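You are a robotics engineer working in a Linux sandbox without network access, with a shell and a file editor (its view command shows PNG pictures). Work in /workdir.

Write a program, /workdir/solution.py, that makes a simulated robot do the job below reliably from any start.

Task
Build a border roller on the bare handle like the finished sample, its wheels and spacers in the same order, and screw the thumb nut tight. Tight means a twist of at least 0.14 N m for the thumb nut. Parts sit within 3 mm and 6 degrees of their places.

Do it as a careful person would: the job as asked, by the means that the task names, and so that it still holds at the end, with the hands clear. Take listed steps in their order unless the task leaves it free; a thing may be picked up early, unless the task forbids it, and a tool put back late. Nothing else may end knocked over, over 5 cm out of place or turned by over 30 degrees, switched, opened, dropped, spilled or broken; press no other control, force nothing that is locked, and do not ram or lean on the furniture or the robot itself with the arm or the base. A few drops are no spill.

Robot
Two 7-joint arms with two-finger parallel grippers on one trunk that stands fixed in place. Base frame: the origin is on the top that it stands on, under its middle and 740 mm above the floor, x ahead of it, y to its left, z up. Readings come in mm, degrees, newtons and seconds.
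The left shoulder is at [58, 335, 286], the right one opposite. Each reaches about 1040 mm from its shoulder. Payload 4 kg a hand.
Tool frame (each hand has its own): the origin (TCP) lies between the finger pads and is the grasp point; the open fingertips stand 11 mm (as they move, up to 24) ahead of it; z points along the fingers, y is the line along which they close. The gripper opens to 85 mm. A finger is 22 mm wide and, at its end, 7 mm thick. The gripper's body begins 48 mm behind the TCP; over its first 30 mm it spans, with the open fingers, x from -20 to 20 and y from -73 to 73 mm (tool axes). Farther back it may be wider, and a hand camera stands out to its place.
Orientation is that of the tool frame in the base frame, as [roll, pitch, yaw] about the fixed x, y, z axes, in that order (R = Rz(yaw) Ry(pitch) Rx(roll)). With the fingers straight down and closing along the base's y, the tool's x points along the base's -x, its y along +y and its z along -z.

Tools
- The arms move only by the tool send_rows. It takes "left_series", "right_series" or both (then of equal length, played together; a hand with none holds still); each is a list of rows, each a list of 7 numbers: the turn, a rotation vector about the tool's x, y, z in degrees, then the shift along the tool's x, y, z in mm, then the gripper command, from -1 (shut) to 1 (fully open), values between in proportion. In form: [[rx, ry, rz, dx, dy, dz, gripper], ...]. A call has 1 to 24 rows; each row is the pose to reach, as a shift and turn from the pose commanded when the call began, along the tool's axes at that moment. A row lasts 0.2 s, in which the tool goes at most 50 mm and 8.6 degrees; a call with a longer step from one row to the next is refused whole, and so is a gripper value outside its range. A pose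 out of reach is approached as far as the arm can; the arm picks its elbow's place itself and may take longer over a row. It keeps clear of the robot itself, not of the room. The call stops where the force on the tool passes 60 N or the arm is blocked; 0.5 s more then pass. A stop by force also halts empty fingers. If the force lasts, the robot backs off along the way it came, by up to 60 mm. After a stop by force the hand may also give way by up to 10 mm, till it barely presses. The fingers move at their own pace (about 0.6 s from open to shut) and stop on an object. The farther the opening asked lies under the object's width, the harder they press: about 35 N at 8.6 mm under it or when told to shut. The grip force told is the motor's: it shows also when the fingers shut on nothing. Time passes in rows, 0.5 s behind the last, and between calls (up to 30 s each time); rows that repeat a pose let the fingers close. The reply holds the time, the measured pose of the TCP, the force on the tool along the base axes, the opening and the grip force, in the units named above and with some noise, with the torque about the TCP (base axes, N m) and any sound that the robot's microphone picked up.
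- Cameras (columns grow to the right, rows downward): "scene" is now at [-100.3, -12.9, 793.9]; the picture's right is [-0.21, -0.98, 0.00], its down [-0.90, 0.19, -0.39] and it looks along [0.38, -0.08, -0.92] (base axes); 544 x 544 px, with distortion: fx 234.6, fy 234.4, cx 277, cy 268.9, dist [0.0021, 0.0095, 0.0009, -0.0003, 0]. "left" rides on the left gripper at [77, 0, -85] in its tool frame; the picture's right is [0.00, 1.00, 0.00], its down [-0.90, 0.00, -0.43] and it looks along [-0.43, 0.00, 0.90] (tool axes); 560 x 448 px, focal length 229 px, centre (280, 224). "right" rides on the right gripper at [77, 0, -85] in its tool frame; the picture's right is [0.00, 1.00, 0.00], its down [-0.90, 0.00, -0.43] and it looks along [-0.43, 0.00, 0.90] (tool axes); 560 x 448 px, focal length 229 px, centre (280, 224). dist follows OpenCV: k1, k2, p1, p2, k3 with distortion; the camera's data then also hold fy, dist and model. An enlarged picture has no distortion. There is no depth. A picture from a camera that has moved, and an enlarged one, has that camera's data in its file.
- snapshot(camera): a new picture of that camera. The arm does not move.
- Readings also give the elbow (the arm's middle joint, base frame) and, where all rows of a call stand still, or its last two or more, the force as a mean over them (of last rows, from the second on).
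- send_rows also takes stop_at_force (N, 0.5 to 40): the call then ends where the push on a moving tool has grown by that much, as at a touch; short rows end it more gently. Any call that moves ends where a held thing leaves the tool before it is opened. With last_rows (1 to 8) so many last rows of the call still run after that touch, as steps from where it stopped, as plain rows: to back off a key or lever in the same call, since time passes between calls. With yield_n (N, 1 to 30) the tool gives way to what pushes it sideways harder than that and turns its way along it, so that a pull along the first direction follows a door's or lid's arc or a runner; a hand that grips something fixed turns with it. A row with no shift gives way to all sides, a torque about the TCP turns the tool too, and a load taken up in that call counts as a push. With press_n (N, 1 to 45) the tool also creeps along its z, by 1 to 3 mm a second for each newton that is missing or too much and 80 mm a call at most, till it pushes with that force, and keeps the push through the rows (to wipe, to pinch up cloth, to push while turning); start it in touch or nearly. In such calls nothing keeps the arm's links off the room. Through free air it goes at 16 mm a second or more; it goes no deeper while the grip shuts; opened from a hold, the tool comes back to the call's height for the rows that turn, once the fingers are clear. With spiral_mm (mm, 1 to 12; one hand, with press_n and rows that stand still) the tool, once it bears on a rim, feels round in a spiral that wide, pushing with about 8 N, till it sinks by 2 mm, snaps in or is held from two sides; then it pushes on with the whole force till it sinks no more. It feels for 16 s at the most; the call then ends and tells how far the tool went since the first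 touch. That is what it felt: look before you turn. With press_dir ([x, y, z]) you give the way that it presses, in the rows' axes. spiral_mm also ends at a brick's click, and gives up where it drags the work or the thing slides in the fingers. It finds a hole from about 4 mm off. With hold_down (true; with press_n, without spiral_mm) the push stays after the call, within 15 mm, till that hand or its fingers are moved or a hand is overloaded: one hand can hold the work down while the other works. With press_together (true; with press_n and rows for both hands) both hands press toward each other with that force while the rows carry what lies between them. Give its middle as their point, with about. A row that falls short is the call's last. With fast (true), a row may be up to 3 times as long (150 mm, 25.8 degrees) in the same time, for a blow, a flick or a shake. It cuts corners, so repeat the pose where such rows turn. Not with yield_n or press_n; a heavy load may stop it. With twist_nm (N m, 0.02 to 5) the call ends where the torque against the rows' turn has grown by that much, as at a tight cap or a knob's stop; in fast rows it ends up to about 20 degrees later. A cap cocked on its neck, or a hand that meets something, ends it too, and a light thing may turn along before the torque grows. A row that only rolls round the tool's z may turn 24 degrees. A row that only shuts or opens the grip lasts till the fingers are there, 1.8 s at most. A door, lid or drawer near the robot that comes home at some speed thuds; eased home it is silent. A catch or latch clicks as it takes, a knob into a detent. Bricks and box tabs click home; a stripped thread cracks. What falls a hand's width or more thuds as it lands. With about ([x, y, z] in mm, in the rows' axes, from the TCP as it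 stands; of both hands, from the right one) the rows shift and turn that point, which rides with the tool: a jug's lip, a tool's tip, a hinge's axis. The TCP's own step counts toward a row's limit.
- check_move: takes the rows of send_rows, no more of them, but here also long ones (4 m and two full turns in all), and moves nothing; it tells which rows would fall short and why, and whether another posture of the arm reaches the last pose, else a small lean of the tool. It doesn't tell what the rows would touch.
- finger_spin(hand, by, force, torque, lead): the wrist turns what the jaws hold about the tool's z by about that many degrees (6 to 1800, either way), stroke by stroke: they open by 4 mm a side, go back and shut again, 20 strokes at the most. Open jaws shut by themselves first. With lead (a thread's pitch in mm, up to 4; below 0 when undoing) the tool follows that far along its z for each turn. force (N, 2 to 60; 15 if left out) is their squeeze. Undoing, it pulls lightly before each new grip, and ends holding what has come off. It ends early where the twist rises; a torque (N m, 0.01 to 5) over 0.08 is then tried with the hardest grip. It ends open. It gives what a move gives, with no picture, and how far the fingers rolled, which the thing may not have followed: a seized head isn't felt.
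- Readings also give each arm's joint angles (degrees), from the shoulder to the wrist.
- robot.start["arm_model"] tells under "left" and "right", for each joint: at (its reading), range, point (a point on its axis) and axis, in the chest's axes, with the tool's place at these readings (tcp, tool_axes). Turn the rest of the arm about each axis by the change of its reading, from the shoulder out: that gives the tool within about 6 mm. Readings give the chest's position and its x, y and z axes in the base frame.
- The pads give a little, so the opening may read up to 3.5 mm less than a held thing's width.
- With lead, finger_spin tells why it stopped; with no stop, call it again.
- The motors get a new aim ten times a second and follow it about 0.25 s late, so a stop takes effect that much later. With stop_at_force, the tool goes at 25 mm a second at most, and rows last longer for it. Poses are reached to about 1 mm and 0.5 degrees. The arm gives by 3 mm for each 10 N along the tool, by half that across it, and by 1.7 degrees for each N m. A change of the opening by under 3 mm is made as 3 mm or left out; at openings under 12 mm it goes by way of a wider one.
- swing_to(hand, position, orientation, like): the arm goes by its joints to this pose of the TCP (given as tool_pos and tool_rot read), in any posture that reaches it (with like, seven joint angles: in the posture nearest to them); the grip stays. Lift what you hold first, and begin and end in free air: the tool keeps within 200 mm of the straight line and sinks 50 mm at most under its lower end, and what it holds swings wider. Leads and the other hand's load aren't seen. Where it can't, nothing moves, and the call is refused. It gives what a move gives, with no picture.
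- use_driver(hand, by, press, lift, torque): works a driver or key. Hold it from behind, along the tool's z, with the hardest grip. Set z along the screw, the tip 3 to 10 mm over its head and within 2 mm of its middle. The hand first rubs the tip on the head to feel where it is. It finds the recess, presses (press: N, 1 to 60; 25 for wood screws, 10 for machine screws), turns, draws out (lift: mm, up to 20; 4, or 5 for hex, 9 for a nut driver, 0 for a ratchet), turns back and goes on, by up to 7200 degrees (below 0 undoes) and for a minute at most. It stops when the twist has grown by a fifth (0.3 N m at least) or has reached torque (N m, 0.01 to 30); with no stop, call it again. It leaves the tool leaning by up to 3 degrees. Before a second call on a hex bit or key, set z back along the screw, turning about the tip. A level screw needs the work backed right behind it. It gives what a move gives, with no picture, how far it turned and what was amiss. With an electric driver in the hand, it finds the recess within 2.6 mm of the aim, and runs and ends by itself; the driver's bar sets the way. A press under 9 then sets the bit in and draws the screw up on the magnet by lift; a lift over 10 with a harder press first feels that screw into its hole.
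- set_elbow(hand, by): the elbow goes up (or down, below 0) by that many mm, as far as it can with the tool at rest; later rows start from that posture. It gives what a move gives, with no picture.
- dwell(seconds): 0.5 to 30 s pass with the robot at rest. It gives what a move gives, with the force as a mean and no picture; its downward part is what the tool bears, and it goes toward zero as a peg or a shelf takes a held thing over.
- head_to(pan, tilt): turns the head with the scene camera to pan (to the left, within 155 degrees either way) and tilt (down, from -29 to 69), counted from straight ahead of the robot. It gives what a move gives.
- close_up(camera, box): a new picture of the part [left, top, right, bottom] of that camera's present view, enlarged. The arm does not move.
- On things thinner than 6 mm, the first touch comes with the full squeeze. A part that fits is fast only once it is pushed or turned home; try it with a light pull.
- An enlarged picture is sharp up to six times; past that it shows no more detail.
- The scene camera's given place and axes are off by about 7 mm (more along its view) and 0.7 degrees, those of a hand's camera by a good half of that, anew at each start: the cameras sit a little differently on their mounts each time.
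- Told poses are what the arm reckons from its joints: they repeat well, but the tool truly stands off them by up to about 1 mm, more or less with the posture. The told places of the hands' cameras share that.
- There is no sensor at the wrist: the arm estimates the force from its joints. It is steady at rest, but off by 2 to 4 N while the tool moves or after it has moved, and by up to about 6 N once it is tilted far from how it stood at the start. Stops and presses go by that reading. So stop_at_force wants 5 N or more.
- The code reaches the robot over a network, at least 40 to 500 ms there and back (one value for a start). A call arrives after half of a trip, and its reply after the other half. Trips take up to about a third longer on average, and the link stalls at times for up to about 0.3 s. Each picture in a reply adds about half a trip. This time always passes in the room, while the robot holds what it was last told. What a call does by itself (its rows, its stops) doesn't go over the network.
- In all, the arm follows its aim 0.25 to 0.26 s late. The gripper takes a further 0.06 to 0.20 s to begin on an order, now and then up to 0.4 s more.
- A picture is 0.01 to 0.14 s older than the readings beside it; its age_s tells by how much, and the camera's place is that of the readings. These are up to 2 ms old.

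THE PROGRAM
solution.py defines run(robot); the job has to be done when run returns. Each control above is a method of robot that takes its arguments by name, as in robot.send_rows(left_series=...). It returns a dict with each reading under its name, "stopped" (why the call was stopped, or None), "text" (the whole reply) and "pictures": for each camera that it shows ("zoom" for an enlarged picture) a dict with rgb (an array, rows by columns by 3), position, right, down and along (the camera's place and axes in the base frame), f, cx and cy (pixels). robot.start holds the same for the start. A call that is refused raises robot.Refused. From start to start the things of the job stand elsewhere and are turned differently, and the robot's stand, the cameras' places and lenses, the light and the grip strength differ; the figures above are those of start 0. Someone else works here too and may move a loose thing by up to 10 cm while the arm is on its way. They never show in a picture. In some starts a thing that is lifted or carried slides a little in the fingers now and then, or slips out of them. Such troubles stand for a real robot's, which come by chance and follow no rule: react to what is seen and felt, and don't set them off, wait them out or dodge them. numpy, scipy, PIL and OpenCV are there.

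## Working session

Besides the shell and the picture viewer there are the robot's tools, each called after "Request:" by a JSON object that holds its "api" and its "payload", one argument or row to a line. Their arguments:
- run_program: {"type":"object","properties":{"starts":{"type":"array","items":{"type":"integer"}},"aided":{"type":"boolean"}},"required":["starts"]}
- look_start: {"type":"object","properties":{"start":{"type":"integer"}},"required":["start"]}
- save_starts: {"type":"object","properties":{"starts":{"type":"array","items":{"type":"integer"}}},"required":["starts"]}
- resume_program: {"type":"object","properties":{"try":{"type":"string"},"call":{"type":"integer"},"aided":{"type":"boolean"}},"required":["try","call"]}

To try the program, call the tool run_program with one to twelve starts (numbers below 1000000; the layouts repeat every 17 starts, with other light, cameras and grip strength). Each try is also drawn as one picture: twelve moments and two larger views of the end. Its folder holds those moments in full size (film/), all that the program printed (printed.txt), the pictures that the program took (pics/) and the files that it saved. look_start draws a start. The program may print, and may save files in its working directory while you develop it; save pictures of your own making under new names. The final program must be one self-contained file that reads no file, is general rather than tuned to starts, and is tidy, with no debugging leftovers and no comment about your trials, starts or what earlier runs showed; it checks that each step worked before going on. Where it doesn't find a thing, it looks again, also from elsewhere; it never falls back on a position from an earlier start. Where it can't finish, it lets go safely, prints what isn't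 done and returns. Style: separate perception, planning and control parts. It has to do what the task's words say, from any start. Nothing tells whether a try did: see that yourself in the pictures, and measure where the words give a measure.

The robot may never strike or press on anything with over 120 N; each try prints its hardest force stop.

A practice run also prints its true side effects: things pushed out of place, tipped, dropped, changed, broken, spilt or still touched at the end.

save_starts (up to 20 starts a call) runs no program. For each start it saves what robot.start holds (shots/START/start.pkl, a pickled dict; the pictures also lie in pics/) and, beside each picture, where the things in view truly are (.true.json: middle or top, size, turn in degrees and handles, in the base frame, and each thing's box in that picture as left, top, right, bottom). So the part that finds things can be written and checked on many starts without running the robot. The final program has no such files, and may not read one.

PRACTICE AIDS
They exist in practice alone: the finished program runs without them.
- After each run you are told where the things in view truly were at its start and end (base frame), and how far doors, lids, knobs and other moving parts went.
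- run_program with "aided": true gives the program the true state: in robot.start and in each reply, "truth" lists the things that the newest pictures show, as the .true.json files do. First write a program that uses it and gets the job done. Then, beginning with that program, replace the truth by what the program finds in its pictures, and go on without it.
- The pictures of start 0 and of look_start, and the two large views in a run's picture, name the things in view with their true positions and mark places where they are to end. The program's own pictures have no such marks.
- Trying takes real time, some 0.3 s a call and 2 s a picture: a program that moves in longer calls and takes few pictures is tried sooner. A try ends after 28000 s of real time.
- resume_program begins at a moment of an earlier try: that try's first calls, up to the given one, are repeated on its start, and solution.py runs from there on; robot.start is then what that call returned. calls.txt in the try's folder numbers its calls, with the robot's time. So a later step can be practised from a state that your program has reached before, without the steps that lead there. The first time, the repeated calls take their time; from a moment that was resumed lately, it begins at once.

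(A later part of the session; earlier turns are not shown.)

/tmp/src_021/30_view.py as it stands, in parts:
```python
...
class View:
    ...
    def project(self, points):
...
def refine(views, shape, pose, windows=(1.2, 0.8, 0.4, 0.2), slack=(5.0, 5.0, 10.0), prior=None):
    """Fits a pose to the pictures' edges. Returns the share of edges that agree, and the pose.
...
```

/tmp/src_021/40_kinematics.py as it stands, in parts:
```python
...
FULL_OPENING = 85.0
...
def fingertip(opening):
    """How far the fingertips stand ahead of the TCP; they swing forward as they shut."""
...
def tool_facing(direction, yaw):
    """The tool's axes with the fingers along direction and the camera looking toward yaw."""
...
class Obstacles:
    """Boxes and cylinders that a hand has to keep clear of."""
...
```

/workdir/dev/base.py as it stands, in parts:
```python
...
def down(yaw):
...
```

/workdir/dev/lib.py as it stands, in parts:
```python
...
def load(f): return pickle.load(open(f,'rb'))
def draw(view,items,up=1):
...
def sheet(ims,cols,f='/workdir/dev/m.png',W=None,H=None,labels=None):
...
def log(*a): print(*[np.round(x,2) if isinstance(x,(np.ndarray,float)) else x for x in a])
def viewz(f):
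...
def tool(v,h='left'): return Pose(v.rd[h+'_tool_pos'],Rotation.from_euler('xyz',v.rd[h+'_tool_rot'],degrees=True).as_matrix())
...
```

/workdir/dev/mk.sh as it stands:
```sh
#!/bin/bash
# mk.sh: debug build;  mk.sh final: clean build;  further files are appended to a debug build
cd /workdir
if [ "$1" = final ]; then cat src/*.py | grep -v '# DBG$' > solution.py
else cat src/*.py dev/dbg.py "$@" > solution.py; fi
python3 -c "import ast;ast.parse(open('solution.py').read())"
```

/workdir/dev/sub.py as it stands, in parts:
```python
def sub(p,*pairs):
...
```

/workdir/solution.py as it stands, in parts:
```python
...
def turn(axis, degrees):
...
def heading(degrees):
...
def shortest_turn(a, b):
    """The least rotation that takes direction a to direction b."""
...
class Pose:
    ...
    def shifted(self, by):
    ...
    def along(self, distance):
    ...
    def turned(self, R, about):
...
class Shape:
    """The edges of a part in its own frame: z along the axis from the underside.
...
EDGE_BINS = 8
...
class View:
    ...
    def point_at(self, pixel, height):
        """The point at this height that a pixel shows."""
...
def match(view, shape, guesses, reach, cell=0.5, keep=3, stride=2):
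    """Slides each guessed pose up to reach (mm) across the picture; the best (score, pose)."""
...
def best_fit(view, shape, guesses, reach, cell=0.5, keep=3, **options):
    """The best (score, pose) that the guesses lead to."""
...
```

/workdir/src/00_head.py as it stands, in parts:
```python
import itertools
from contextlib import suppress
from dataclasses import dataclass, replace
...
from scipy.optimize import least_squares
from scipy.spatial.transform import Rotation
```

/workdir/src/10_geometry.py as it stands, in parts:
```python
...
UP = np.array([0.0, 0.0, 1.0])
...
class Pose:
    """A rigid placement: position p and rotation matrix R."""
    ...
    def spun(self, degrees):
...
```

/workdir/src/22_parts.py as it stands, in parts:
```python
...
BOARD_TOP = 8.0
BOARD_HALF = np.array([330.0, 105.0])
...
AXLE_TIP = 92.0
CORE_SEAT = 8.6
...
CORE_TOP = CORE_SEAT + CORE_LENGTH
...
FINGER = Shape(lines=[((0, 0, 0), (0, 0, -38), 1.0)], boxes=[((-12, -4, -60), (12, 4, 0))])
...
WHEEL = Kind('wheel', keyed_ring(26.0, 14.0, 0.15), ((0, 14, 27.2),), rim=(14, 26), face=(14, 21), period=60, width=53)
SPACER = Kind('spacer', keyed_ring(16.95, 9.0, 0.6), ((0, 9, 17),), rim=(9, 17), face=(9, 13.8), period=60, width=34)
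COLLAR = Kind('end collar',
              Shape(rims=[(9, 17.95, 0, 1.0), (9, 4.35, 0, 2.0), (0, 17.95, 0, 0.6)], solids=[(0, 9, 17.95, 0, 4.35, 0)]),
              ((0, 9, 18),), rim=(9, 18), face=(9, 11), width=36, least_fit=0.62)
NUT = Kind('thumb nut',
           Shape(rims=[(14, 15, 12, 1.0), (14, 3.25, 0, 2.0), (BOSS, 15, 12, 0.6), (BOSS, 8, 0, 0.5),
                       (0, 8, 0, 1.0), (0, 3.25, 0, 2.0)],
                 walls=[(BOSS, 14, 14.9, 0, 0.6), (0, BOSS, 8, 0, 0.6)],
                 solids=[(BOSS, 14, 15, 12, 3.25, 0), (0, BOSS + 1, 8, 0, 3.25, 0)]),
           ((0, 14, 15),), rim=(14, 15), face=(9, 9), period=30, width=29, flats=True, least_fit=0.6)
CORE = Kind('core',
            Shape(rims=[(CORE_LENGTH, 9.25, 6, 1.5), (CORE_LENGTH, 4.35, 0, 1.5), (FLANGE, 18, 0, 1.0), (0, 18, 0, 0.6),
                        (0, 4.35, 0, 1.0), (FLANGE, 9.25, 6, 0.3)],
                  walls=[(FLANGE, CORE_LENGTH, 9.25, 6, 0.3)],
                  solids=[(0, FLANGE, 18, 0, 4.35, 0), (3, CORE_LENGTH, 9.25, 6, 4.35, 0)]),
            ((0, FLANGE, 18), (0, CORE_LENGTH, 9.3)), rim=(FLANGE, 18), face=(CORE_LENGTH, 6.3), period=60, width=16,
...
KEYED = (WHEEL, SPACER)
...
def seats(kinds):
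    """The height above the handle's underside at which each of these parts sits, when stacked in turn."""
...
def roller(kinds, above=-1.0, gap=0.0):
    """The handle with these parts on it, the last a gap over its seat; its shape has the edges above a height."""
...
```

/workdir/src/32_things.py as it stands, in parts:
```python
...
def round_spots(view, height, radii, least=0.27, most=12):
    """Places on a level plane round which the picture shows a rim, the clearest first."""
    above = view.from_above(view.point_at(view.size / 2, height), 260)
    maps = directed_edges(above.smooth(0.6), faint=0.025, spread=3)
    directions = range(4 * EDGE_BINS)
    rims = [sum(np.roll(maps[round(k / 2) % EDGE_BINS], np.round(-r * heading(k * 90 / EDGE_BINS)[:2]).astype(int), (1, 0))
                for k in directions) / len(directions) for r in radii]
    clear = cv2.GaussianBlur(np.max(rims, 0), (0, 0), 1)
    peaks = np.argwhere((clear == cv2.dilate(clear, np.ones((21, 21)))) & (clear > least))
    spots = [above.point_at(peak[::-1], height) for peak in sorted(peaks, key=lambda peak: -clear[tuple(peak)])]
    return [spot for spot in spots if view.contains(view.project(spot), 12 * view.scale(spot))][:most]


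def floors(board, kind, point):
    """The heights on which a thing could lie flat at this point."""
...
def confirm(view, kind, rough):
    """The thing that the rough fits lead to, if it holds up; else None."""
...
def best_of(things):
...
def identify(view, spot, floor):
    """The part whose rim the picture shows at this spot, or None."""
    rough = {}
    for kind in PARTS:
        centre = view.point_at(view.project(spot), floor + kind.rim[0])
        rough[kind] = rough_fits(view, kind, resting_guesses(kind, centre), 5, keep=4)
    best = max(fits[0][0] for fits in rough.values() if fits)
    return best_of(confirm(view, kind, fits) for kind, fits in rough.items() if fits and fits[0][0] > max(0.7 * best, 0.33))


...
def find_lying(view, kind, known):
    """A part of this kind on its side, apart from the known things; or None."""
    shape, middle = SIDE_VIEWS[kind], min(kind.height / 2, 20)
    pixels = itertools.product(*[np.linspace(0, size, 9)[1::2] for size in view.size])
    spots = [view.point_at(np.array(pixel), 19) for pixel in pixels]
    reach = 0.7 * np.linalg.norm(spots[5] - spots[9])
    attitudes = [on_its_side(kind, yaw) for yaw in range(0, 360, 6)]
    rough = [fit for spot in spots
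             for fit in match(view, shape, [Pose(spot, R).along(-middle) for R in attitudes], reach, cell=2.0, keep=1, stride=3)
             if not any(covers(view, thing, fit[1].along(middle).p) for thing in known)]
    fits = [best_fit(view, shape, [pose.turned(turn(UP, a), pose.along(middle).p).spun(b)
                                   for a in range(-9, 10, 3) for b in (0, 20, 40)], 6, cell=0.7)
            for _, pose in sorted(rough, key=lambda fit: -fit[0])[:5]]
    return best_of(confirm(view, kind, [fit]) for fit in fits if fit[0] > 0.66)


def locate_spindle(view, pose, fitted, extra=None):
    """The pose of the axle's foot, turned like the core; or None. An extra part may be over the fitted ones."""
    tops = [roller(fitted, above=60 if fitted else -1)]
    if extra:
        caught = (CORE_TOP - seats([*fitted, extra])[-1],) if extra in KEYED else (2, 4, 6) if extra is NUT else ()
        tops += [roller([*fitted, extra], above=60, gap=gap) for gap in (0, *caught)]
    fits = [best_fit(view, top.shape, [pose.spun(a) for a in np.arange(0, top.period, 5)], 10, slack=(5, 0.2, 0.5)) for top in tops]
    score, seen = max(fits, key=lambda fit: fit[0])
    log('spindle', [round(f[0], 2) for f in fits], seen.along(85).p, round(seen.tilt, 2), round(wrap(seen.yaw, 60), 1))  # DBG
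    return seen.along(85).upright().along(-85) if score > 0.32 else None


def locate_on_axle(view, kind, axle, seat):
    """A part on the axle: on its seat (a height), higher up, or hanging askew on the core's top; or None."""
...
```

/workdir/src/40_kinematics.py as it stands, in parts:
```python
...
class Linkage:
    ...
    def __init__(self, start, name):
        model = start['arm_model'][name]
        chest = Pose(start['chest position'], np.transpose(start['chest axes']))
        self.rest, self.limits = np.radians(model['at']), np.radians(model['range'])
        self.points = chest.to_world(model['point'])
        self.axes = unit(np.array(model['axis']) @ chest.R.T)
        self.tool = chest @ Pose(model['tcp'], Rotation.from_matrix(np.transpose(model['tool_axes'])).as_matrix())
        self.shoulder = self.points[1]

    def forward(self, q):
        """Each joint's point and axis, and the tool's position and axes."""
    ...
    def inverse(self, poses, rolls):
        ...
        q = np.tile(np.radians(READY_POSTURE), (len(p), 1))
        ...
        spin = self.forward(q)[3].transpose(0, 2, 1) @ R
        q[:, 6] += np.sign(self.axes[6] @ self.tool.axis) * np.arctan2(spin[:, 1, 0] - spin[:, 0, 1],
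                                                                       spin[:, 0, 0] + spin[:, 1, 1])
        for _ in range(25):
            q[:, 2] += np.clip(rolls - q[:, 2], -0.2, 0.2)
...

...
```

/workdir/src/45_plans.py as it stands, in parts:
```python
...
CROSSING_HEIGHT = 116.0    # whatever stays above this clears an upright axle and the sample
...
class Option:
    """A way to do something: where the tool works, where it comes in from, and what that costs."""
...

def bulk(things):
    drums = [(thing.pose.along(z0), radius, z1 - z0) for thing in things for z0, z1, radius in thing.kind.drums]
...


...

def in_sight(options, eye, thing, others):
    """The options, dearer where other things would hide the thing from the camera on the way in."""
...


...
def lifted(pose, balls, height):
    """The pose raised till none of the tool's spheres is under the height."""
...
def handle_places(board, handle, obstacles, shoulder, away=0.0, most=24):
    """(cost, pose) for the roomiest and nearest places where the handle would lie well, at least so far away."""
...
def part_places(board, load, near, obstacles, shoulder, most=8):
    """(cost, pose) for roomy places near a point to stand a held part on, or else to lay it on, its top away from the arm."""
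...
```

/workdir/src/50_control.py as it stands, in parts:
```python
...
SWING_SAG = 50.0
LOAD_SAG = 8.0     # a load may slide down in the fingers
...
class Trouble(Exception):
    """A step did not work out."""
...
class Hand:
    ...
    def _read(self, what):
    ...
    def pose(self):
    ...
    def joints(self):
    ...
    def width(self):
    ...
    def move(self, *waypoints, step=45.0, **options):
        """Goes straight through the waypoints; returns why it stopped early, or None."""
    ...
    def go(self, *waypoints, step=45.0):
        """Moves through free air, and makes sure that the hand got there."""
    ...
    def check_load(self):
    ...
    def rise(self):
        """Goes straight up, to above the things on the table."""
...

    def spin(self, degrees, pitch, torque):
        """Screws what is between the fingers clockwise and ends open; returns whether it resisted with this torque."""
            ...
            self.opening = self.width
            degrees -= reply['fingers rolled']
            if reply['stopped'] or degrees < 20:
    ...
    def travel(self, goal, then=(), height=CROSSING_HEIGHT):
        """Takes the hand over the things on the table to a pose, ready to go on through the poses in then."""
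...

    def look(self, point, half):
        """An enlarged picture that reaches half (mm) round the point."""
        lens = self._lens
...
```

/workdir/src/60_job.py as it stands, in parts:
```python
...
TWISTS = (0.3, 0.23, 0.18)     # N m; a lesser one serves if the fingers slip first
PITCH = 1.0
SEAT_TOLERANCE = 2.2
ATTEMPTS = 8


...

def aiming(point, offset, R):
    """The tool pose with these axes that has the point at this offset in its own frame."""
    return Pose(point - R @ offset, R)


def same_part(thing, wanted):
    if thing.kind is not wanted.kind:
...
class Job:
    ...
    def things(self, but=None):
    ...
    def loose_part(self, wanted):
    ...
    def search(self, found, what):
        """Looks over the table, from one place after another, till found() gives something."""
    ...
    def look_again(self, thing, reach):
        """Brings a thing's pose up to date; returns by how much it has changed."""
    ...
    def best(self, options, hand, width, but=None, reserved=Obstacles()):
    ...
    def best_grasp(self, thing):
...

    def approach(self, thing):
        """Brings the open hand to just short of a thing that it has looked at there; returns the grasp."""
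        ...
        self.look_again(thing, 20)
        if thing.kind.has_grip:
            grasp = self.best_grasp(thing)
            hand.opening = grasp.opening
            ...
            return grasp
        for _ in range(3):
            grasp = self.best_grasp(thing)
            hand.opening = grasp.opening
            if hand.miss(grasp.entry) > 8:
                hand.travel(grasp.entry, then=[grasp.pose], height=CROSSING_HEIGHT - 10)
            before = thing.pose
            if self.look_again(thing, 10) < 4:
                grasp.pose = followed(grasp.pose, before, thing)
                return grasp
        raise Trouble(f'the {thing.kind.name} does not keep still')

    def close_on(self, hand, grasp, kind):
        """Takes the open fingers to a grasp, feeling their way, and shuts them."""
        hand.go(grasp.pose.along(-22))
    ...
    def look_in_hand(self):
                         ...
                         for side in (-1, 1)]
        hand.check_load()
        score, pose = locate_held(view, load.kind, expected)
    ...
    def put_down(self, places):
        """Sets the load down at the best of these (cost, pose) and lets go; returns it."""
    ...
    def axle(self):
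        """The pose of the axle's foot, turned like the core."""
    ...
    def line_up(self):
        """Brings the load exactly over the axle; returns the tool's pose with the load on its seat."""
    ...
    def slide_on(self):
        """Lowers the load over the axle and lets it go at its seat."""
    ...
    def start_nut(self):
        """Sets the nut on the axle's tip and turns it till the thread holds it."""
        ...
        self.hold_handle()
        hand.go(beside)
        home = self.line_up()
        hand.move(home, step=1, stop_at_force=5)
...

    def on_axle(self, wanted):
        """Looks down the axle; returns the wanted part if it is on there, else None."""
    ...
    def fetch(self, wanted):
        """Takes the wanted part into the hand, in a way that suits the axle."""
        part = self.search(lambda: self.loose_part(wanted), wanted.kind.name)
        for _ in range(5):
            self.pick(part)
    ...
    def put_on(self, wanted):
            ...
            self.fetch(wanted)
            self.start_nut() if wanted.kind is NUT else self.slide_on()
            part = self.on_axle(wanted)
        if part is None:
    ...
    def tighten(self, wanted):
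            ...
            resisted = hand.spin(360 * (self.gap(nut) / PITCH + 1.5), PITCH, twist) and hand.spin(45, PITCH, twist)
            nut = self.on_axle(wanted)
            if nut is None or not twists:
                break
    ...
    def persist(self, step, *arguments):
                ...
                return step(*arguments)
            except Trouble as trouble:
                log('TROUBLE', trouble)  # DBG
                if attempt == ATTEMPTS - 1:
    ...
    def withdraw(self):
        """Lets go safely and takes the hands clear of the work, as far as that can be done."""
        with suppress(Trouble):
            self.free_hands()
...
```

```bash
cd /workdir; cat > /tmp/n1.py <<'E'
exec(open('/workdir/dev/lib.py').read())
import re
ORDER=[CORE,WHEEL,SPACER,WHEEL,SPACER,WHEEL,COLLAR,NUT]
ims=[];lab=[]
for run in ['026_start109','026_start103','026_start108','021_start0']:
    top,key,m=re.findall(r'spindle \[.*?\] \[(.*?)\] \S+ (\S+)\n# (\d+) close_up left seat\nseat thumb nut',open(f'runs/{run}/log.txt').read())[-1]
    v=viewz(f'runs/{run}/z{int(m):04d}.pkl'); axle=Pose(np.array(top.split(),float)-85*UP).spun(float(key))
    fitted=ORDER[:7]; v.blockers=[(roller(fitted).shape,axle)]
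    s=locate_on_axle(v,NUT,axle,83)
    print(run,s.score,s.pose.p-axle.p,axle.p,s.pose.p[2])
    for z in np.arange(81.5,86,0.5):
        sc,p=refine([v],NUT.shape,Pose(np.append(s.pose.p[:2],axle.p[2]+z),s.pose.R),windows=(0.8,0.4,0.2),slack=(3,0.05,1))
        print('  ',z,round(sc,3),p.p-axle.p)
    im=draw(v,[(NUT.shape,s.pose)],up=3); c=(v.project(s.middle)*3).astype(int)
    raw=draw(v,[],up=3)
    for i in (raw,im): ims.append(i[max(0,c[1]-240):c[1]+240,max(0,c[0]-240):c[0]+240]); lab.append(run)
sheet(ims,4,W=400,H=400,labels=lab)
E
python3 /tmp/n1.py
```

```text
026_start109 0.924406798602226 [ 0.04 -0.02 84.88] [329.36  44.29   7.23] 92.10819845152153
   81.5 0.543 [ 1.33 -1.42 81.5 ]
   82.0 0.629 [ 1.25 -1.34 82.  ]
   82.5 0.711 [ 1.09 -1.17 82.5 ]
   83.0 0.791 [ 0.88 -0.95 83.  ]
   83.5 0.854 [ 0.67 -0.71 83.5 ]
   84.0 0.901 [ 0.45 -0.47 84.  ]
   84.5 0.924 [ 0.23 -0.22 84.5 ]
   85.0 0.92 [-0.    0.03 85.  ]
   85.5 0.895 [-0.23  0.28 85.5 ]
026_start103 0.8070807499546089 [ 0.11 -0.03 82.89] [387.42 155.51   7.81] 90.70428053541644
   81.5 0.769 [ 0.75  0.5  81.5 ]
   82.0 0.799 [ 0.53  0.32 82.  ]
   82.5 0.813 [ 0.31  0.13 82.5 ]
   83.0 0.803 [ 0.09 -0.07 83.  ]
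   83.5 0.777 [-0.14 -0.26 83.5 ]
   84.0 0.731 [-0.37 -0.46 84.  ]
   84.5 0.673 [-0.61 -0.65 84.5 ]
   85.0 0.607 [-0.86 -0.84 85.  ]
   85.5 0.548 [-1.12 -1.   85.5 ]
026_start108 0.8591779790262516 [-0.32 -0.3  84.38] [370.05 142.51   7.59] 91.9708093104064
   81.5 0.588 [ 0.84  0.93 81.5 ]
   82.0 0.673 [ 0.67  0.75 82.  ]
   82.5 0.751 [ 0.48  0.55 82.5 ]
   83.0 0.809 [ 0.27  0.33 83.  ]
   83.5 0.844 [ 0.06  0.11 83.5 ]
   84.0 0.863 [-0.15 -0.12 84.  ]
   84.5 0.855 [-0.37 -0.35 84.5 ]
   85.0 0.829 [-0.59 -0.58 85.  ]
   85.5 0.773 [-0.81 -0.81 85.5 ]
021_start0 0.8970098281408393 [ 0.04  0.06 84.3 ] [326.37  38.26   7.41] 91.71175526507287
   81.5 0.633 [ 0.9  1.5 81.5]
   82.0 0.72 [ 0.78  1.26 82.  ]
   82.5 0.789 [ 0.64  1.01 82.5 ]
   83.0 0.849 [ 0.48  0.75 83.  ]
   83.5 0.884 [ 0.32  0.49 83.5 ]
   84.0 0.9 [ 0.15  0.23 84.  ]
   84.5 0.891 [-0.02 -0.04 84.5 ]
   85.0 0.854 [-0.19 -0.3  85.  ]
   85.5 0.801 [-0.36 -0.57 85.5 ]
```

View /workdir/dev/m.png

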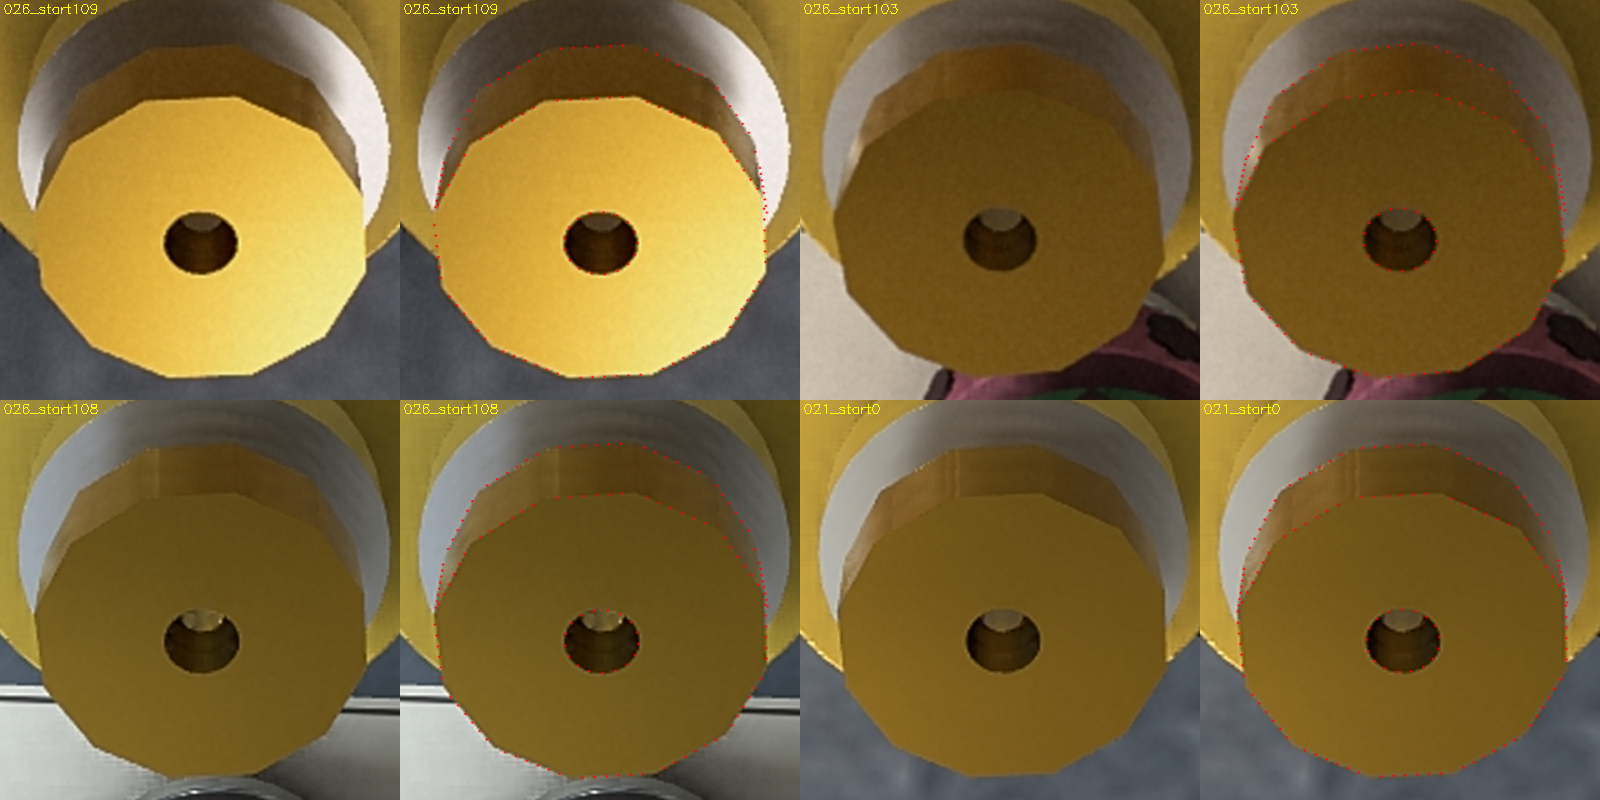

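```bash
cd /workdir; cat > /tmp/n2.py <<'E'
exec(open('/workdir/dev/lib.py').read())
for run in ['021_start0','021_start3','021_start10']:
    for f in sorted(glob.glob(f'runs/{run}/z*.pkl'))[-2:]:
        v=viewz(f)
        print(run,[(t['name'],t.get('middle'),t.get('size')) for t in v.truth if 'sample' not in t['name']] if isinstance(v.truth,list) else v.truth)
E
python3 /tmp/n2.py | cut -c1-900; grep -h "^spindle" runs/026_*/log.txt | grep -E "\[[0-9., ]*,[0-9., ]*,[0-9., ]*,[0-9., ]*,[0-9. ]*\] \[" | awk 'NR%2==0' | head -40
```

```text
021_start0 [('roller handle', None, [172.0, 44.0, 92.0]), ('roller core', None, [36.0, 36.0, 65.0]), ('pink pattern wheel', None, [51.0, 52.0, 14.0]), ('black spacer', None, [33.0, 34.0, 9.0]), ('green pattern wheel', None, [51.0, 52.0, 14.0]), ('black spacer', None, [33.0, 34.0, 9.0]), ('yellow pattern wheel', None, [51.0, 52.0, 14.0]), ('end collar', None, [36.0, 36.0, 9.0]), ('thumb nut', None, [30.0, 30.0, 14.0]), ('roller parts board', None, [660.0, 210.0, 8.0]), ('green t-shirt', None, None), ('crescent type block', None, [31.0, 34.0, 23.0])]
021_start0 [('roller handle', None, [172.0, 44.0, 92.0]), ('roller core', None, [36.0, 36.0, 65.0]), ('pink pattern wheel', None, [51.0, 52.0, 14.0]), ('black spacer', None, [33.0, 34.0, 9.0]), ('green pattern wheel', None, [51.0, 52.0, 14.0]), ('black spacer', None, [33.0, 34.0, 9.0]), ('yellow pattern wheel', None, [51.0, 52.0, 14.0]), ('end collar', None, [36.0, 36.0, 9.0]), ('thumb nut', None, [30.0, 30.0, 14.0]), ('roller parts board', None, [660.0, 210.0, 8.0]), ('green t-shirt', None, None), ('crescent type block', None, [31.0, 34.0, 23.0])]
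021_start3 [('roller handle', None, [172.0, 44.0, 92.0]), ('roller core', None, [36.0, 36.0, 65.0]), ('pink pattern wheel', None, [51.0, 52.0, 14.0]), ('black spacer', None, [33.0, 34.0, 9.0]), ('green pattern wheel', None, [51.0, 52.0, 14.0]), ('black spacer', None, [33.0, 34.0, 9.0]), ('yellow pattern wheel', None, [51.0, 52.0, 14.0]), ('end collar', None, [36.0, 36.0, 9.0]), ('thumb nut', None, [30.0, 30.0, 14.0]), ('roller parts board', None, [660.0, 210.0, 8.0]), ('crescent type block', None, [31.0, 34.0, 23.0]), ('green t-shirt', None, None), ('letter a type block', None, [30.0, 34.0, 23.0]), ('letter b type block', None, [24.0, 34.0, 23.0]), ('letter a type block', None, [30.0, 34.0, 23.0])]
021_start3 [('roller handle', None, [172.0, 44.0, 92.0]), ('roller core', None, [36.0, 36.0, 65.0]), ('pink pattern wheel', None, [51.0, 52.0, 14.0]), ('black spacer', None, [33.0, 34.0, 9.0]), ('green pattern wheel', None, [51.0, 52.0, 14.0]), ('black spacer', None, [33.0, 34.0, 9.0]), ('yellow pattern wheel', None, [51.0, 52.0, 14.0]), ('end collar', None, [36.0, 36.0, 9.0]), ('thumb nut', None, [30.0, 30.0, 14.0]), ('roller parts board', None, [660.0, 210.0, 8.0]), ('crescent type block', None, [31.0, 34.0, 23.0]), ('green t-shirt', None, None), ('letter a type block', None, [30.0, 34.0, 23.0]), ('letter b type block', None, [24.0, 34.0, 23.0]), ('letter a type block', None, [30.0, 34.0, 23.0])]
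021_start10 [('roller handle', None, [172.0, 44.0, 92.0]), ('roller core', None, [36.0, 36.0, 65.0]), ('pink pattern wheel', None, [51.0, 52.0, 14.0]), ('black spacer', None, [33.0, 34.0, 9.0]), ('green pattern wheel', None, [51.0, 52.0, 14.0]), ('black spacer', None, [33.0, 34.0, 9.0]), ('yellow pattern wheel', None, [51.0, 52.0, 14.0]), ('end collar', None, [36.0, 36.0, 9.0]), ('thumb nut', None, [30.0, 30.0, 14.0]), ('roller parts board', None, [660.0, 210.0, 8.0]), ('green t-shirt', None, None), ('crescent type block', None, [31.0, 34.0, 23.0]), ('letter a type block', None, [30.0, 34.0, 23.0]), ('letter b type block', None, [24.0, 34.0, 23.0]), ('letter a type block', None, [30.0, 34.0, 23.0])]
021_start10 [('roller handle', None, [172.0, 44.0, 92.0]), ('roller core', None, [36.0, 36.0, 65.0]), ('pink pattern wheel', None, [51.0, 52.0, 14.0]), ('black spacer', None, [33.0, 34.0, 9.0]), ('green pattern wheel', None, [51.0, 52.0, 14.0]), ('black spacer', None, [33.0, 34.0, 9.0]), ('yellow pattern wheel', None, [51.0, 52.0, 14.0]), ('end collar', None, [36.0, 36.0, 9.0]), ('thumb nut', None, [30.0, 30.0, 14.0]), ('roller parts board', None, [660.0, 210.0, 8.0]), ('green t-shirt', None, None), ('crescent type block', None, [31.0, 34.0, 23.0]), ('letter a type block', None, [30.0, 34.0, 23.0]), ('letter b type block', None, [24.0, 34.0, 23.0]), ('letter a type block', None, [30.0, 34.0, 23.0])]
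spindle [0.28, 0.32, 0.34, 0.56, 0.52] [324.15  49.29  92.93] 0.78 -28.2
spindle [0.51, 0.37, 0.38, 0.38, 0.38] [387.91 155.27  92.79] 0.05 25.6
spindle [0.3, 0.48, 0.38, 0.32, 0.33] [387.42 155.51  92.81] 0.75 6.1
spindle [0.38, 0.45, 0.47, 0.73, 0.46] [349.1   89.92  92.55] 0.34 -23.1
spindle [0.66, 0.52, 0.53, 0.53, 0.53] [345.25  42.27  92.49] 0.13 20.6
spindle [0.36, 0.4, 0.44, 0.63, 0.5] [344.73  42.26  93.  ] 0.28 20.5
spindle [0.58, 0.41, 0.41, 0.41, 0.41] [415.23 102.51  92.33] 0.29 5.9
spindle [0.36, 0.63, 0.41, 0.4, 0.41] [415.1  102.78  92.86] 0.13 5.6
spindle [0.4, 0.46, 0.49, 0.64, 0.52] [357.3   52.62  92.65] 0.33 17.9
spindle [0.47, 0.33, 0.35, 0.34, 0.35] [369.64 142.19  92.67] 0.63 26.3
spindle [0.4, 0.56, 0.55, 0.47, 0.46] [370.05 142.51  92.59] 0.7 6.3
spindle [0.37, 0.42, 0.36, 0.51, 0.73] [328.31  44.22  92.26] 0.36 -28.2
spindle [0.37, 0.48, 0.72, 0.39, 0.29] [329.31  44.04  92.22] 0.24 -28.8
spindle [0.63, 0.49, 0.49, 0.5, 0.49] [345.19  99.17  92.32] 0.48 -24.5
spindle [0.43, 0.63, 0.46, 0.5, 0.48] [344.94  99.86  92.24] 0.67 -24.0
spindle [0.34, 0.39, 0.38, 0.61, 0.47] [394.19 112.08  93.06] 0.45 27.1
spindle [0.69, 0.45, 0.45, 0.45, 0.45] [293.42  92.82  92.36] 0.19 -13.9
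spindle [0.33, 0.59, 0.51, 0.33, 0.4] [294.13  93.63  92.55] 0.31 -14.1
spindle [0.36, 0.4, 0.4, 0.55, 0.57] [329.2   69.74  92.16] 0.62 1.9
```

```bash
cd /workdir; grep -B8 REFUSED runs/026_start106/log.txt | sed -e 's/ T \[[^]]*\]//' | cut -c1-250; python3 - <<'E'
import pickle
s=pickle.load(open('/workdir/shots/4/start.pkl','rb')); print(s['arm_model']['left']['range'])
E
grep -c swing_to runs/026_*/log.txt; grep -h -A4 "'by': 720" runs/026_*/log.txt | grep -c swing_to; grep -h "finger_spin" runs/026_*/log.txt | sed -e 's/.* q \[//; s/\].*//' | awk -F, '{print $7}' | tr '\n' ' '
```

```text
# 208 close_up left held thumb nut
held 0.84 [ 0.92 -0.98 25.95] [ -0.29   0.59 -57.3 ] was [-0.08 -0.33 26.13] [ -0.04  -0.01 -57.3 ]
# 209 303.7 send_rows left  [414.0, 103.3, 128.7] [179.6, 0.1, -69.1] F [-0.7, 1.1, 0.0] w 28.8 45.0 q [22, 29, -15, 106, 10, 47, 28] 
# 210 306.1 send_rows left {'stop_at_force': 5} [414.1, 102.8, 123.2] [179.6, 0.1, -69.0] F [-0.3, 0.7, 0.9] w 28.8 44.6 q [22, 30, -15, 106, 10, 46, 27] stopped in row 9 (left hand): the force on the tool changed by as much as was asked; the command
nut above home [-0.38 -0.16  6.99]
# 211 356.1 finger_spin left {'by': 720.0, 'lead': 1.0, 'torque': 0.18} [414.3, 102.0, 122.2] [-179.6, -0.5, 111.1] F [-0.9, 0.3, 0.5] w 44.0 0.1 q [-7, 48, -67, 105, 50, 63, 170] fingers rolled: 720.0 | strokes: 5
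# 212 356.8 send_rows left  [413.8, 102.1, 138.4] [-179.2, -0.4, 111.0] F [-0.7, 0.1, -0.1] w 44.0 0.0 q [-9, 49, -71, 104, 50, 67, 170] 
# 213 358.3 send_rows left  [414.0, 102.5, 187.9] [-179.8, 0.1, 111.0] F [-0.1, 0.4, 0.0] w 85.1 0.1 q [-12, 49, -80, 100, 49, 76, 170] 
# 214 swing_to REFUSED swing_to was refused: it found no way there; nothing moved
[[-175.0, 175.0], [-126.0, 126.0], [-175.0, 175.0], [2.0, 145.0], [-175.0, 175.0], [-117.0, 117.0], [-175.0, 175.0]]
runs/026_start102/log.txt:1
runs/026_start103/log.txt:3
runs/026_start104/log.txt:0
runs/026_start105/log.txt:2
runs/026_start106/log.txt:5
runs/026_start107/log.txt:1
runs/026_start108/log.txt:0
runs/026_start109/log.txt:1
runs/026_start110/log.txt:1
runs/026_start111/log.txt:0
runs/026_start112/log.txt:2
runs/026_start113/log.txt:0
2
 112  167  66  87  121  170  77  79  86  175  43  43  68  170  25  26  170  170  26  26  120  165  77  78  117  174  74  75  107  166  112  128  161  130  135  136  41  167  40  41  148  166  104  104  41  172  49  49  59  166  16  18 
```

```bash
cd /workdir; cp -r src /tmp/src_026; dev/mk.sh final; awk 'length>120{print FILENAME":"FNR": "length}' src/*.py | wc -l; grep -v 'DBG$' src/*.py | awk -F: '{s=$0; sub(/^[^:]*:/,"",s); if(length(s)>120) print $1": "s}'; python3 -m pyflakes solution.py 2>&1 | head; cat dev/sub.py; python3 - <<'E'
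import ast,re,collections
src=open('/workdir/solution.py').read()
t=ast.parse(src)
names=[n.name for n in ast.walk(t) if isinstance(n,(ast.FunctionDef,ast.ClassDef))]+[x.id for n in t.body if isinstance(n,ast.Assign) for x in n.targets if isinstance(x,ast.Name)]
for n in set(names):
    if len(re.findall(r'\b'+n+r'\b',src))<2: print('unused',n)
E
```

```text
29
src/22_parts.py: AXLE = Shape(rims=[(3.8, 21.9, 0, 1.0), (8.3, 8.9, 0, 0.5), (81.8, 4, 0, 1.0), (AXLE_TIP - 1, 3, 0, 1.5), (AXLE_TIP, 2, 0, 2.0)],
src/22_parts.py:               Shape(rims=[(9, 17.95, 0, 1.0), (9, 4.35, 0, 2.0), (0, 17.95, 0, 0.6)], solids=[(0, 9, 17.95, 0, 4.35, 0)]),
src/22_parts.py:     drums = [(0, CORE_SEAT, 22), (0, AXLE_TIP, 4)] + [(z + z0, z + z1, r) for kind, z in layers for z0, z1, r in kind.drums]
src/32_things.py:     rims = [sum(np.roll(maps[round(k / 2) % EDGE_BINS], np.round(-r * heading(k * 90 / EDGE_BINS)[:2]).astype(int), (1, 0))
src/32_things.py:     flats = [Pose(view.point_at(rim, floor + height), level).along(-height) for floor in floors(view.board, kind, pose.p)]
src/32_things.py:     return any(np.linalg.norm(view.point_at(view.project(spot), centre[2]) - centre) < radius + 3 for centre, radius in discs)
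src/32_things.py:     return best_of(confirm(view, kind, fits) for kind, fits in rough.items() if fits and fits[0][0] > max(0.7 * best, 0.33))
src/32_things.py:              for fit in match(view, shape, [Pose(spot, R).along(-middle) for R in attitudes], reach, cell=2.0, keep=1, stride=3)
src/32_things.py:     fits = [best_fit(view, top.shape, [pose.spun(a) for a in np.arange(0, top.period, 5)], 10, slack=(5, 0.2, 0.5)) for top in tops]
src/32_things.py:     guesses = [pose.turned(turn(view.camera.R[:, 0], a), pivot).along(-z) for a in range(-28, 29, 4) for z in range(-6, 13, 3)]
src/33_sample.py:         outside = Shape(rims=[(z + h, kind.width / 2 - 0.4, 0, 1.0) for kind, z in layers for h in (0.4, kind.height - 0.4)],
src/40_kinematics.py:         return Obstacles(drums=[(Pose(a, shortest_turn(UP, b - a)), radius, np.linalg.norm(b - a)) for a, b, radius in links])
src/45_plans.py:     return Obstacles([(Pose(), (-2000, -2000, -50), (2000, 2000, 0)), (board, (*-BOARD_HALF, -5), (*BOARD_HALF, BOARD_TOP))])
src/45_plans.py:                 options.append(Option(cost + extra + abs(lean) / 6 + max(0, 8 - span + rise), tool, tool.along(-40), width + spare))
src/45_plans.py:     """(cost, pose) for roomy places near a point to stand a held part on, or else to lay it on, its top away from the arm."""
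src/50_control.py:         return Pose(self._read('tool_pos'), Rotation.from_euler('xyz', self._read('tool_rot'), degrees=True).as_matrix())
src/50_control.py:         return [lifted(pose, self.spheres, CROSSING_HEIGHT + LOAD_SAG), lifted(level, self.spheres, CROSSING_HEIGHT + SWING_SAG)]
src/50_control.py:         """Goes by the joints to a place over the goal, in the posture that suits the last pose best; returns the way down."""
src/60_job.py:         view.blockers = [(FINGER, hand.pose.shifted(hand.pose.R @ [0, side * (load.kind.width / 2 + 3.5), fingertip(hand.width)]))
src/60_job.py:             options.append(Option(cost + 2 * (tool.p - resting.p)[2], tool, tool.shifted(25 * UP), load.kind.width + 16))
src/60_job.py:         self.loose.append(self.put_down(part_places(self.board, hand.load, hand.pose.p, bulk(self.things()), hand.linkage.shoulder)))
src/60_job.py:         return handle_places(self.board, self.handle, bulk(self.things(but=self.handle)), self.holder.linkage.shoulder, away)
src/60_job.py:         choice = self.best([Option(0, tool, tool.shifted(40 * UP), kind.width + 16) for tool in tools], hand, kind.width, but=self.handle)
python3.13: No module named pyflakes
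def sub(p,*pairs):
    p='/workdir/src/'+p; s=open(p).read()
    for a,b in pairs:
        if isinstance(a,tuple):
            i=s.index(a[0]); j=s.index(a[1],i+1); s=s[:i]+b+s[j:]
        else:
            assert a in s,a
            s=s.replace(a,b)
    open(p,'w').write(s)
unused run
unused __matmul__
unused __add__
```

```bash
cd /workdir; cat > /tmp/e1.py <<'E'
import sys; sys.path.insert(0,'/workdir/dev')
from sub import sub
sub('00_head.py',('import itertools\n','''"""Builds a border roller on the bare handle, like the finished sample, and screws the thumb nut tight.

The left hand's camera finds the things by fitting models of their edges, and reads the sample's order.
The left hand then stacks the parts one by one and checks each on the axle; the right hand holds the
handle while the nut is tightened. After any trouble the hands are freed, the table is looked over
afresh and the step is tried again.

Lengths are in mm and angles in degrees, in the robot's base frame unless told otherwise.
"""

import itertools
'''),('from scipy.spatial.transform import Rotation\n\n','from scipy.spatial.transform import Rotation\n\n'))
sub('22_parts.py',
('''AXLE = Shape(rims=[(3.8, 21.9, 0, 1.0), (8.3, 8.9, 0, 0.5), (81.8, 4, 0, 1.0), (AXLE_TIP - 1, 3, 0, 1.5), (AXLE_TIP, 2, 0, 2.0)],
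''','''AXLE = Shape(rims=[(3.8, 21.9, 0, 1.0), (8.3, 8.9, 0, 0.5), (81.8, 4, 0, 1.0), (AXLE_TIP - 1, 3, 0, 1.5),
                   (AXLE_TIP, 2, 0, 2.0)],
'''),
('''(0, 17.95, 0, 0.6)], solids=[(0, 9, 17.95, 0, 4.35, 0)]),''','''(0, 17.95, 0, 0.6)],
                    solids=[(0, 9, 17.95, 0, 4.35, 0)]),'''),
('''    drums = [(0, CORE_SEAT, 22), (0, AXLE_TIP, 4)] + [(z + z0, z + z1, r) for kind, z in layers for z0, z1, r in kind.drums]
''','''    drums = [(0, CORE_SEAT, 22), (0, AXLE_TIP, 4)]
    drums += [(z + z0, z + z1, radius) for kind, z in layers for z0, z1, radius in kind.drums]
'''))
sub('32_things.py',
(('    directions = range(4 * EDGE_BINS)','    clear = cv2.Gauss'),'''    directions = [(heading(k * 90 / EDGE_BINS)[:2], maps[round(k / 2) % EDGE_BINS]) for k in range(4 * EDGE_BINS)]
    rims = [sum(np.roll(edges, np.round(-radius * outward).astype(int), (1, 0)) for outward, edges in directions)
            / len(directions) for radius in radii]
'''),
('''    flats = [Pose(view.point_at(rim, floor + height), level).along(-height) for floor in floors(view.board, kind, pose.p)]
''','''    flats = [Pose(view.point_at(rim, floor + height), level).along(-height)
             for floor in floors(view.board, kind, pose.p)]
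'''),
('''    return any(np.linalg.norm(view.point_at(view.project(spot), centre[2]) - centre) < radius + 3 for centre, radius in discs)
''','''    pixel = view.project(spot)
    return any(np.linalg.norm(view.point_at(pixel, centre[2]) - centre) < radius + 3 for centre, radius in discs)
'''),
('''    best = max(fits[0][0] for fits in rough.values() if fits)
    return best_of(confirm(view, kind, fits) for kind, fits in rough.items() if fits and fits[0][0] > max(0.7 * best, 0.33))
''','''    scores = {kind: fits[0][0] for kind, fits in rough.items() if fits}
    least = max([0.33] + [0.7 * score for score in scores.values()])
    return best_of(confirm(view, kind, rough[kind]) for kind, score in scores.items() if score > least)
'''),
('''    rough = [fit for spot in spots
             for fit in match(view, shape, [Pose(spot, R).along(-middle) for R in attitudes], reach, cell=2.0, keep=1, stride=3)
''','''    guesses = [[Pose(spot, R).along(-middle) for R in attitudes] for spot in spots]
    rough = [fit for poses in guesses for fit in match(view, shape, poses, reach, cell=2.0, keep=1, stride=3)
'''),
(('    if extra:\n        caught','    score, seen = max'),'''    if extra:
        seat = seats([*fitted, extra])[-1]
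        gaps = (0, CORE_TOP - seat) if extra in KEYED else range(7) if extra is NUT else (0,)
        tops += [roller([*fitted, extra], above=60, gap=gap) for gap in gaps]
    fits = [best_fit(view, top.shape, [pose.spun(a) for a in np.arange(0, top.period, 5)], 10, slack=(5, 0.2, 0.5))
            for top in tops]
'''),
('''    guesses = [pose.turned(turn(view.camera.R[:, 0], a), pivot).along(-z) for a in range(-28, 29, 4) for z in range(-6, 13, 3)]
''','''    guesses = [pose.turned(turn(view.camera.R[:, 0], a), pivot).along(-z)
               for a in range(-28, 29, 4) for z in range(-6, 13, 3)]
'''))
sub('33_sample.py',
('''        outside = Shape(rims=[(z + h, kind.width / 2 - 0.4, 0, 1.0) for kind, z in layers for h in (0.4, kind.height - 0.4)],
                        solids=[(z, z + kind.height, kind.width / 2 - 0.6, 0, -1, 0) for kind, z in layers])
''','''        outside = Shape(
            rims=[(z + h, kind.width / 2 - 0.4, 0, 1.0) for kind, z in layers for h in (0.4, kind.height - 0.4)],
            solids=[(z, z + kind.height, kind.width / 2 - 0.6, 0, -1, 0) for kind, z in layers])
'''))
sub('40_kinematics.py',
('''        return Obstacles(drums=[(Pose(a, shortest_turn(UP, b - a)), radius, np.linalg.norm(b - a)) for a, b, radius in links])
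''','''        return Obstacles(drums=[(Pose(a, shortest_turn(UP, b - a)), radius, np.linalg.norm(b - a))
                                for a, b, radius in links])
'''),
('''        self.shoulder = self.points[1]
''','''        self.shoulder = self.points[1]
        self.roll_sense = np.sign(self.axes[6] @ self.tool.axis)    # how the last joint turns the tool about its z
'''),
('''        q[:, 6] += np.sign(self.axes[6] @ self.tool.axis) * np.arctan2(spin[:, 1, 0] - spin[:, 0, 1],
                                                                       spin[:, 0, 0] + spin[:, 1, 1])
''','''        q[:, 6] += self.roll_sense * np.arctan2(spin[:, 1, 0] - spin[:, 0, 1], spin[:, 0, 0] + spin[:, 1, 1])
'''))
sub('45_plans.py',
('''    return Obstacles([(Pose(), (-2000, -2000, -50), (2000, 2000, 0)), (board, (*-BOARD_HALF, -5), (*BOARD_HALF, BOARD_TOP))])
''','''    table = (Pose(), (-2000, -2000, -50), (2000, 2000, 0))
    return Obstacles([table, (board, (*-BOARD_HALF, -5), (*BOARD_HALF, BOARD_TOP))])
'''),
('''                options.append(Option(cost + extra + abs(lean) / 6 + max(0, 8 - span + rise), tool, tool.along(-40), width + spare))
''','''                shallow = max(0, 8 - span + rise)
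                options.append(Option(cost + extra + abs(lean) / 6 + shallow, tool, tool.along(-40), width + spare))
'''),
('''"""(cost, pose) for roomy places near a point to stand a held part on, or else to lay it on, its top away from the arm."""''',
 '''"""(cost, pose) for roomy places near a point for a held part: upright, or else lying, top away from the arm."""'''),
('''def in_sight(''','''def lookouts(thing):
    """Tool poses over a thing from which the camera sees it well."""
    tools = [aiming(thing.middle, (aside, 0, 130), tool_facing(-UP, yaw))
             for aside in (0, -40) for yaw in range(0, 360, 30)]
    return [Option(0, tool, tool) for tool in tools]


def in_sight('''),
('''def bulk(things):''','''def aiming(point, offset, R):
    """The tool pose with these axes that has the point at this offset in its own frame."""
    return Pose(point - R @ offset, R)


def bulk(things):'''))
sub('50_control.py',
('''        return Pose(self._read('tool_pos'), Rotation.from_euler('xyz', self._read('tool_rot'), degrees=True).as_matrix())
''','''        rotation = Rotation.from_euler('xyz', self._read('tool_rot'), degrees=True)
        return Pose(self._read('tool_pos'), rotation.as_matrix())
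'''),
('''        return [lifted(pose, self.spheres, CROSSING_HEIGHT + LOAD_SAG), lifted(level, self.spheres, CROSSING_HEIGHT + SWING_SAG)]
''','''        return [lifted(pose, self.spheres, CROSSING_HEIGHT + LOAD_SAG),
                lifted(level, self.spheres, CROSSING_HEIGHT + SWING_SAG)]
'''),
('''"""Goes by the joints to a place over the goal, in the posture that suits the last pose best; returns the way down."""''',
 '''"""Goes by the joints to over the goal, in the best posture for the last pose; returns the way down."""'''),
('''    def spin(self, degrees''','''    def unwind(self):
        """Rises, and rolls the wrist back from the end of its range."""
        self.rise()
        wound = self.joints[6] - np.clip(self.joints[6], -120, 120)
        if wound:
            self.go(self.aim.spun(-wound * self.linkage.roll_sense))

    def spin(self, degrees'''),
("degrees -= reply['fingers rolled']","degrees -= reply.get('fingers rolled', 0)"),
('''    def look(self, point, half):
        """An enlarged''','''    def fingers(self, width):
        """(shape, pose) of the two fingers as they hold a thing of this width."""
        return [(FINGER, self.pose @ Pose((0, side * (width / 2 + 3.5), fingertip(self.width)))) for side in (-1, 1)]

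    def look(self, point, half):
        """An enlarged'''))
sub('60_job.py',
('SEAT_TOLERANCE = 2.2\nATTEMPTS = 8\n','''SEAT_TOLERANCE = 2.5
ATTEMPTS = 8
SETBACKS = (Trouble, ValueError, cv2.error)    # a fit may also break down on a poor picture
'''),
(('def aiming(','def same_part'),''),
(('        view.blockers = [(FINGER','        hand.check_load()'),'        view.blockers = hand.fingers(load.kind.width)\n'),
('''            options.append(Option(cost + 2 * (tool.p - resting.p)[2], tool, tool.shifted(25 * UP), load.kind.width + 16))
''','''            drop = (tool.p - resting.p)[2]
            options.append(Option(cost + 2 * drop, tool, tool.shifted(25 * UP), load.kind.width + 16))
'''),
('''        self.loose.append(self.put_down(part_places(self.board, hand.load, hand.pose.p, bulk(self.things()), hand.linkage.shoulder)))
''','''        places = part_places(self.board, hand.load, hand.pose.p, bulk(self.things()), hand.linkage.shoulder)
        self.loose.append(self.put_down(places))
'''),
('''        return handle_places(self.board, self.handle, bulk(self.things(but=self.handle)), self.holder.linkage.shoulder, away)
''','''        others = bulk(self.things(but=self.handle))
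        return handle_places(self.board, self.handle, others, self.holder.linkage.shoulder, away)
'''),
('''        choice = self.best([Option(0, tool, tool.shifted(40 * UP), kind.width + 16) for tool in tools], hand, kind.width, but=self.handle)
''','''        options = [Option(0, tool, tool.shifted(40 * UP), kind.width + 16) for tool in tools]
        choice = self.best(options, hand, kind.width, but=self.handle)
'''),
(('    def approach(self','        if thing.kind.has_grip:\n            grasp'),'''    def go_and_see(self, thing):
        """Takes a nearer look at a thing: on the way to a grasp, or from above if no grasp is clear yet."""
        hand = self.hand
        try:
            way = self.best_grasp(thing)
        except Crowded:
            way = self.best(lookouts(thing), hand, FULL_OPENING)
        hand.opening = FULL_OPENING
        hand.travel(lifted(way.entry, hand.spheres, CROSSING_HEIGHT), then=[way.entry, way.pose])
        self.look_again(thing, 20)

    def approach(self, thing):
        """Brings the open hand to just short of a thing that it has looked at there; returns the grasp."""
        hand = self.hand
        self.go_and_see(thing)
'''),
(('        hand.go(beside)\n','    def on_axle'),'''        for _ in range(3):
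            hand.go(beside)
            home = self.line_up()
            hand.move(home, step=1, stop_at_force=5)
            hand.check_load()
            log('nut above home', hand.pose.p - home.p)  # DBG
            if hand.pose.p[2] - home.p[2] < AXLE_TIP - seats([NUT])[0] - 0.5:
                hand.spin(720, PITCH, TWISTS[-1])
                return hand.unwind()
            hand.rise()
        raise Trouble('the nut misses the thread')

'''),
('''        part = self.search(lambda: self.loose_part(wanted), wanted.kind.name)
''','''        part = self.search(lambda: self.handle and self.loose_part(wanted), wanted.kind.name)
'''),
('''            nut = self.on_axle(wanted)
            if nut is None or''','''            hand.unwind()
            nut = self.on_axle(wanted)
            if nut is None or'''),
('''            self.start_nut() if wanted.kind is NUT else self.slide_on()
''','''            if wanted.kind is NUT:
                self.start_nut()
            else:
                self.slide_on()
'''),
('''            except Trouble as trouble:
                log(''','''            except SETBACKS as trouble:
                log('''),
('with suppress(Trouble):','with suppress(*SETBACKS):'),
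('''    except Trouble as trouble:
        parts''','''    except SETBACKS as trouble:
        parts'''))
E
python3 /tmp/e1.py; dev/mk.sh final; awk 'length>120{print FNR": "$0}' solution.py; wc -l solution.py; sed -n 1,25p solution.py; grep -n -B3 -A1 '^# -----.*' solution.py | grep -A3 -B3 -n "^[0-9]*-# [A-Z]" | head -5; cat dev/drop.py dev/q.py
```

```text
2008 solution.py
"""Builds a border roller on the bare handle, like the finished sample, and screws the thumb nut tight.

The left hand's camera finds the things by fitting models of their edges, and reads the sample's order.
The left hand then stacks the parts one by one and checks each on the axle; the right hand holds the
handle while the nut is tightened. After any trouble the hands are freed, the table is looked over
afresh and the step is tried again.

Lengths are in mm and angles in degrees, in the robot's base frame unless told otherwise.
"""

import itertools
from contextlib import suppress
from dataclasses import dataclass, replace
from functools import partial

import cv2
import numpy as np
from numpy.lib.stride_tricks import sliding_window_view
from scipy.optimize import least_squares
from scipy.spatial.transform import Rotation

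# ----------------------------------------------------------------------------
# Geometry
# ----------------------------------------------------------------------------

2-20-from scipy.spatial.transform import Rotation
3-21-
4-22:# ----------------------------------------------------------------------------
5:23-# Geometry
6-24:# ----------------------------------------------------------------------------

# practice only: lets loads fall, to try the recovery
import random as _rnd
_R=_rnd.Random(); _DROPS={}
_send0=Hand._send
def _dsend(self,poses,**o):
    if self.load is not None and self.opening==0 and self.width>5:
        k=self.load.kind.name
        if not hasattr(_R,'s'): _R.s=1; _R.seed(int(abs(self.rig.robot.start['left_tool_pos'][0])*10)+SEED)
        if len(poses)>=2 and self.miss(poses[-1])>8 and _DROPS.get(k,0)<QUOTA.get(k,0) and _R.random()<CHANCE:
            _DROPS[k]=_DROPS.get(k,0)+1
            n=_R.randrange(1,len(poses)+1)
            steps=[self.aim.inverse()@p for p in poses]
            w=2*(self.load.kind.width+8)/85-1
            rows=[[*Rotation.from_matrix(s.R).as_rotvec(degrees=True),*s.p,-1 if i<n-1 else w] for i,s in enumerate(steps)][:n+2]
            rows+=[rows[-1]]*(3 if len(rows)<21 else 0)
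            log('DROP',k,poses[n-1].p)
            self.rig.call('send_rows',left_series=np.array(rows).tolist(),**o); self.aim=self.pose
            self.rig.call('send_rows',left_series=[[0,0,0,0,0,20*0,-1]]*3)
            return 'stopped: dropped'
    return _send0(self,poses,**o)
Hand._send=_dsend
SEED=1; CHANCE=0.35; QUOTA={'core':1,'wheel':2,'spacer':2,'end collar':1,'thumb nut':2,'handle':1}
```

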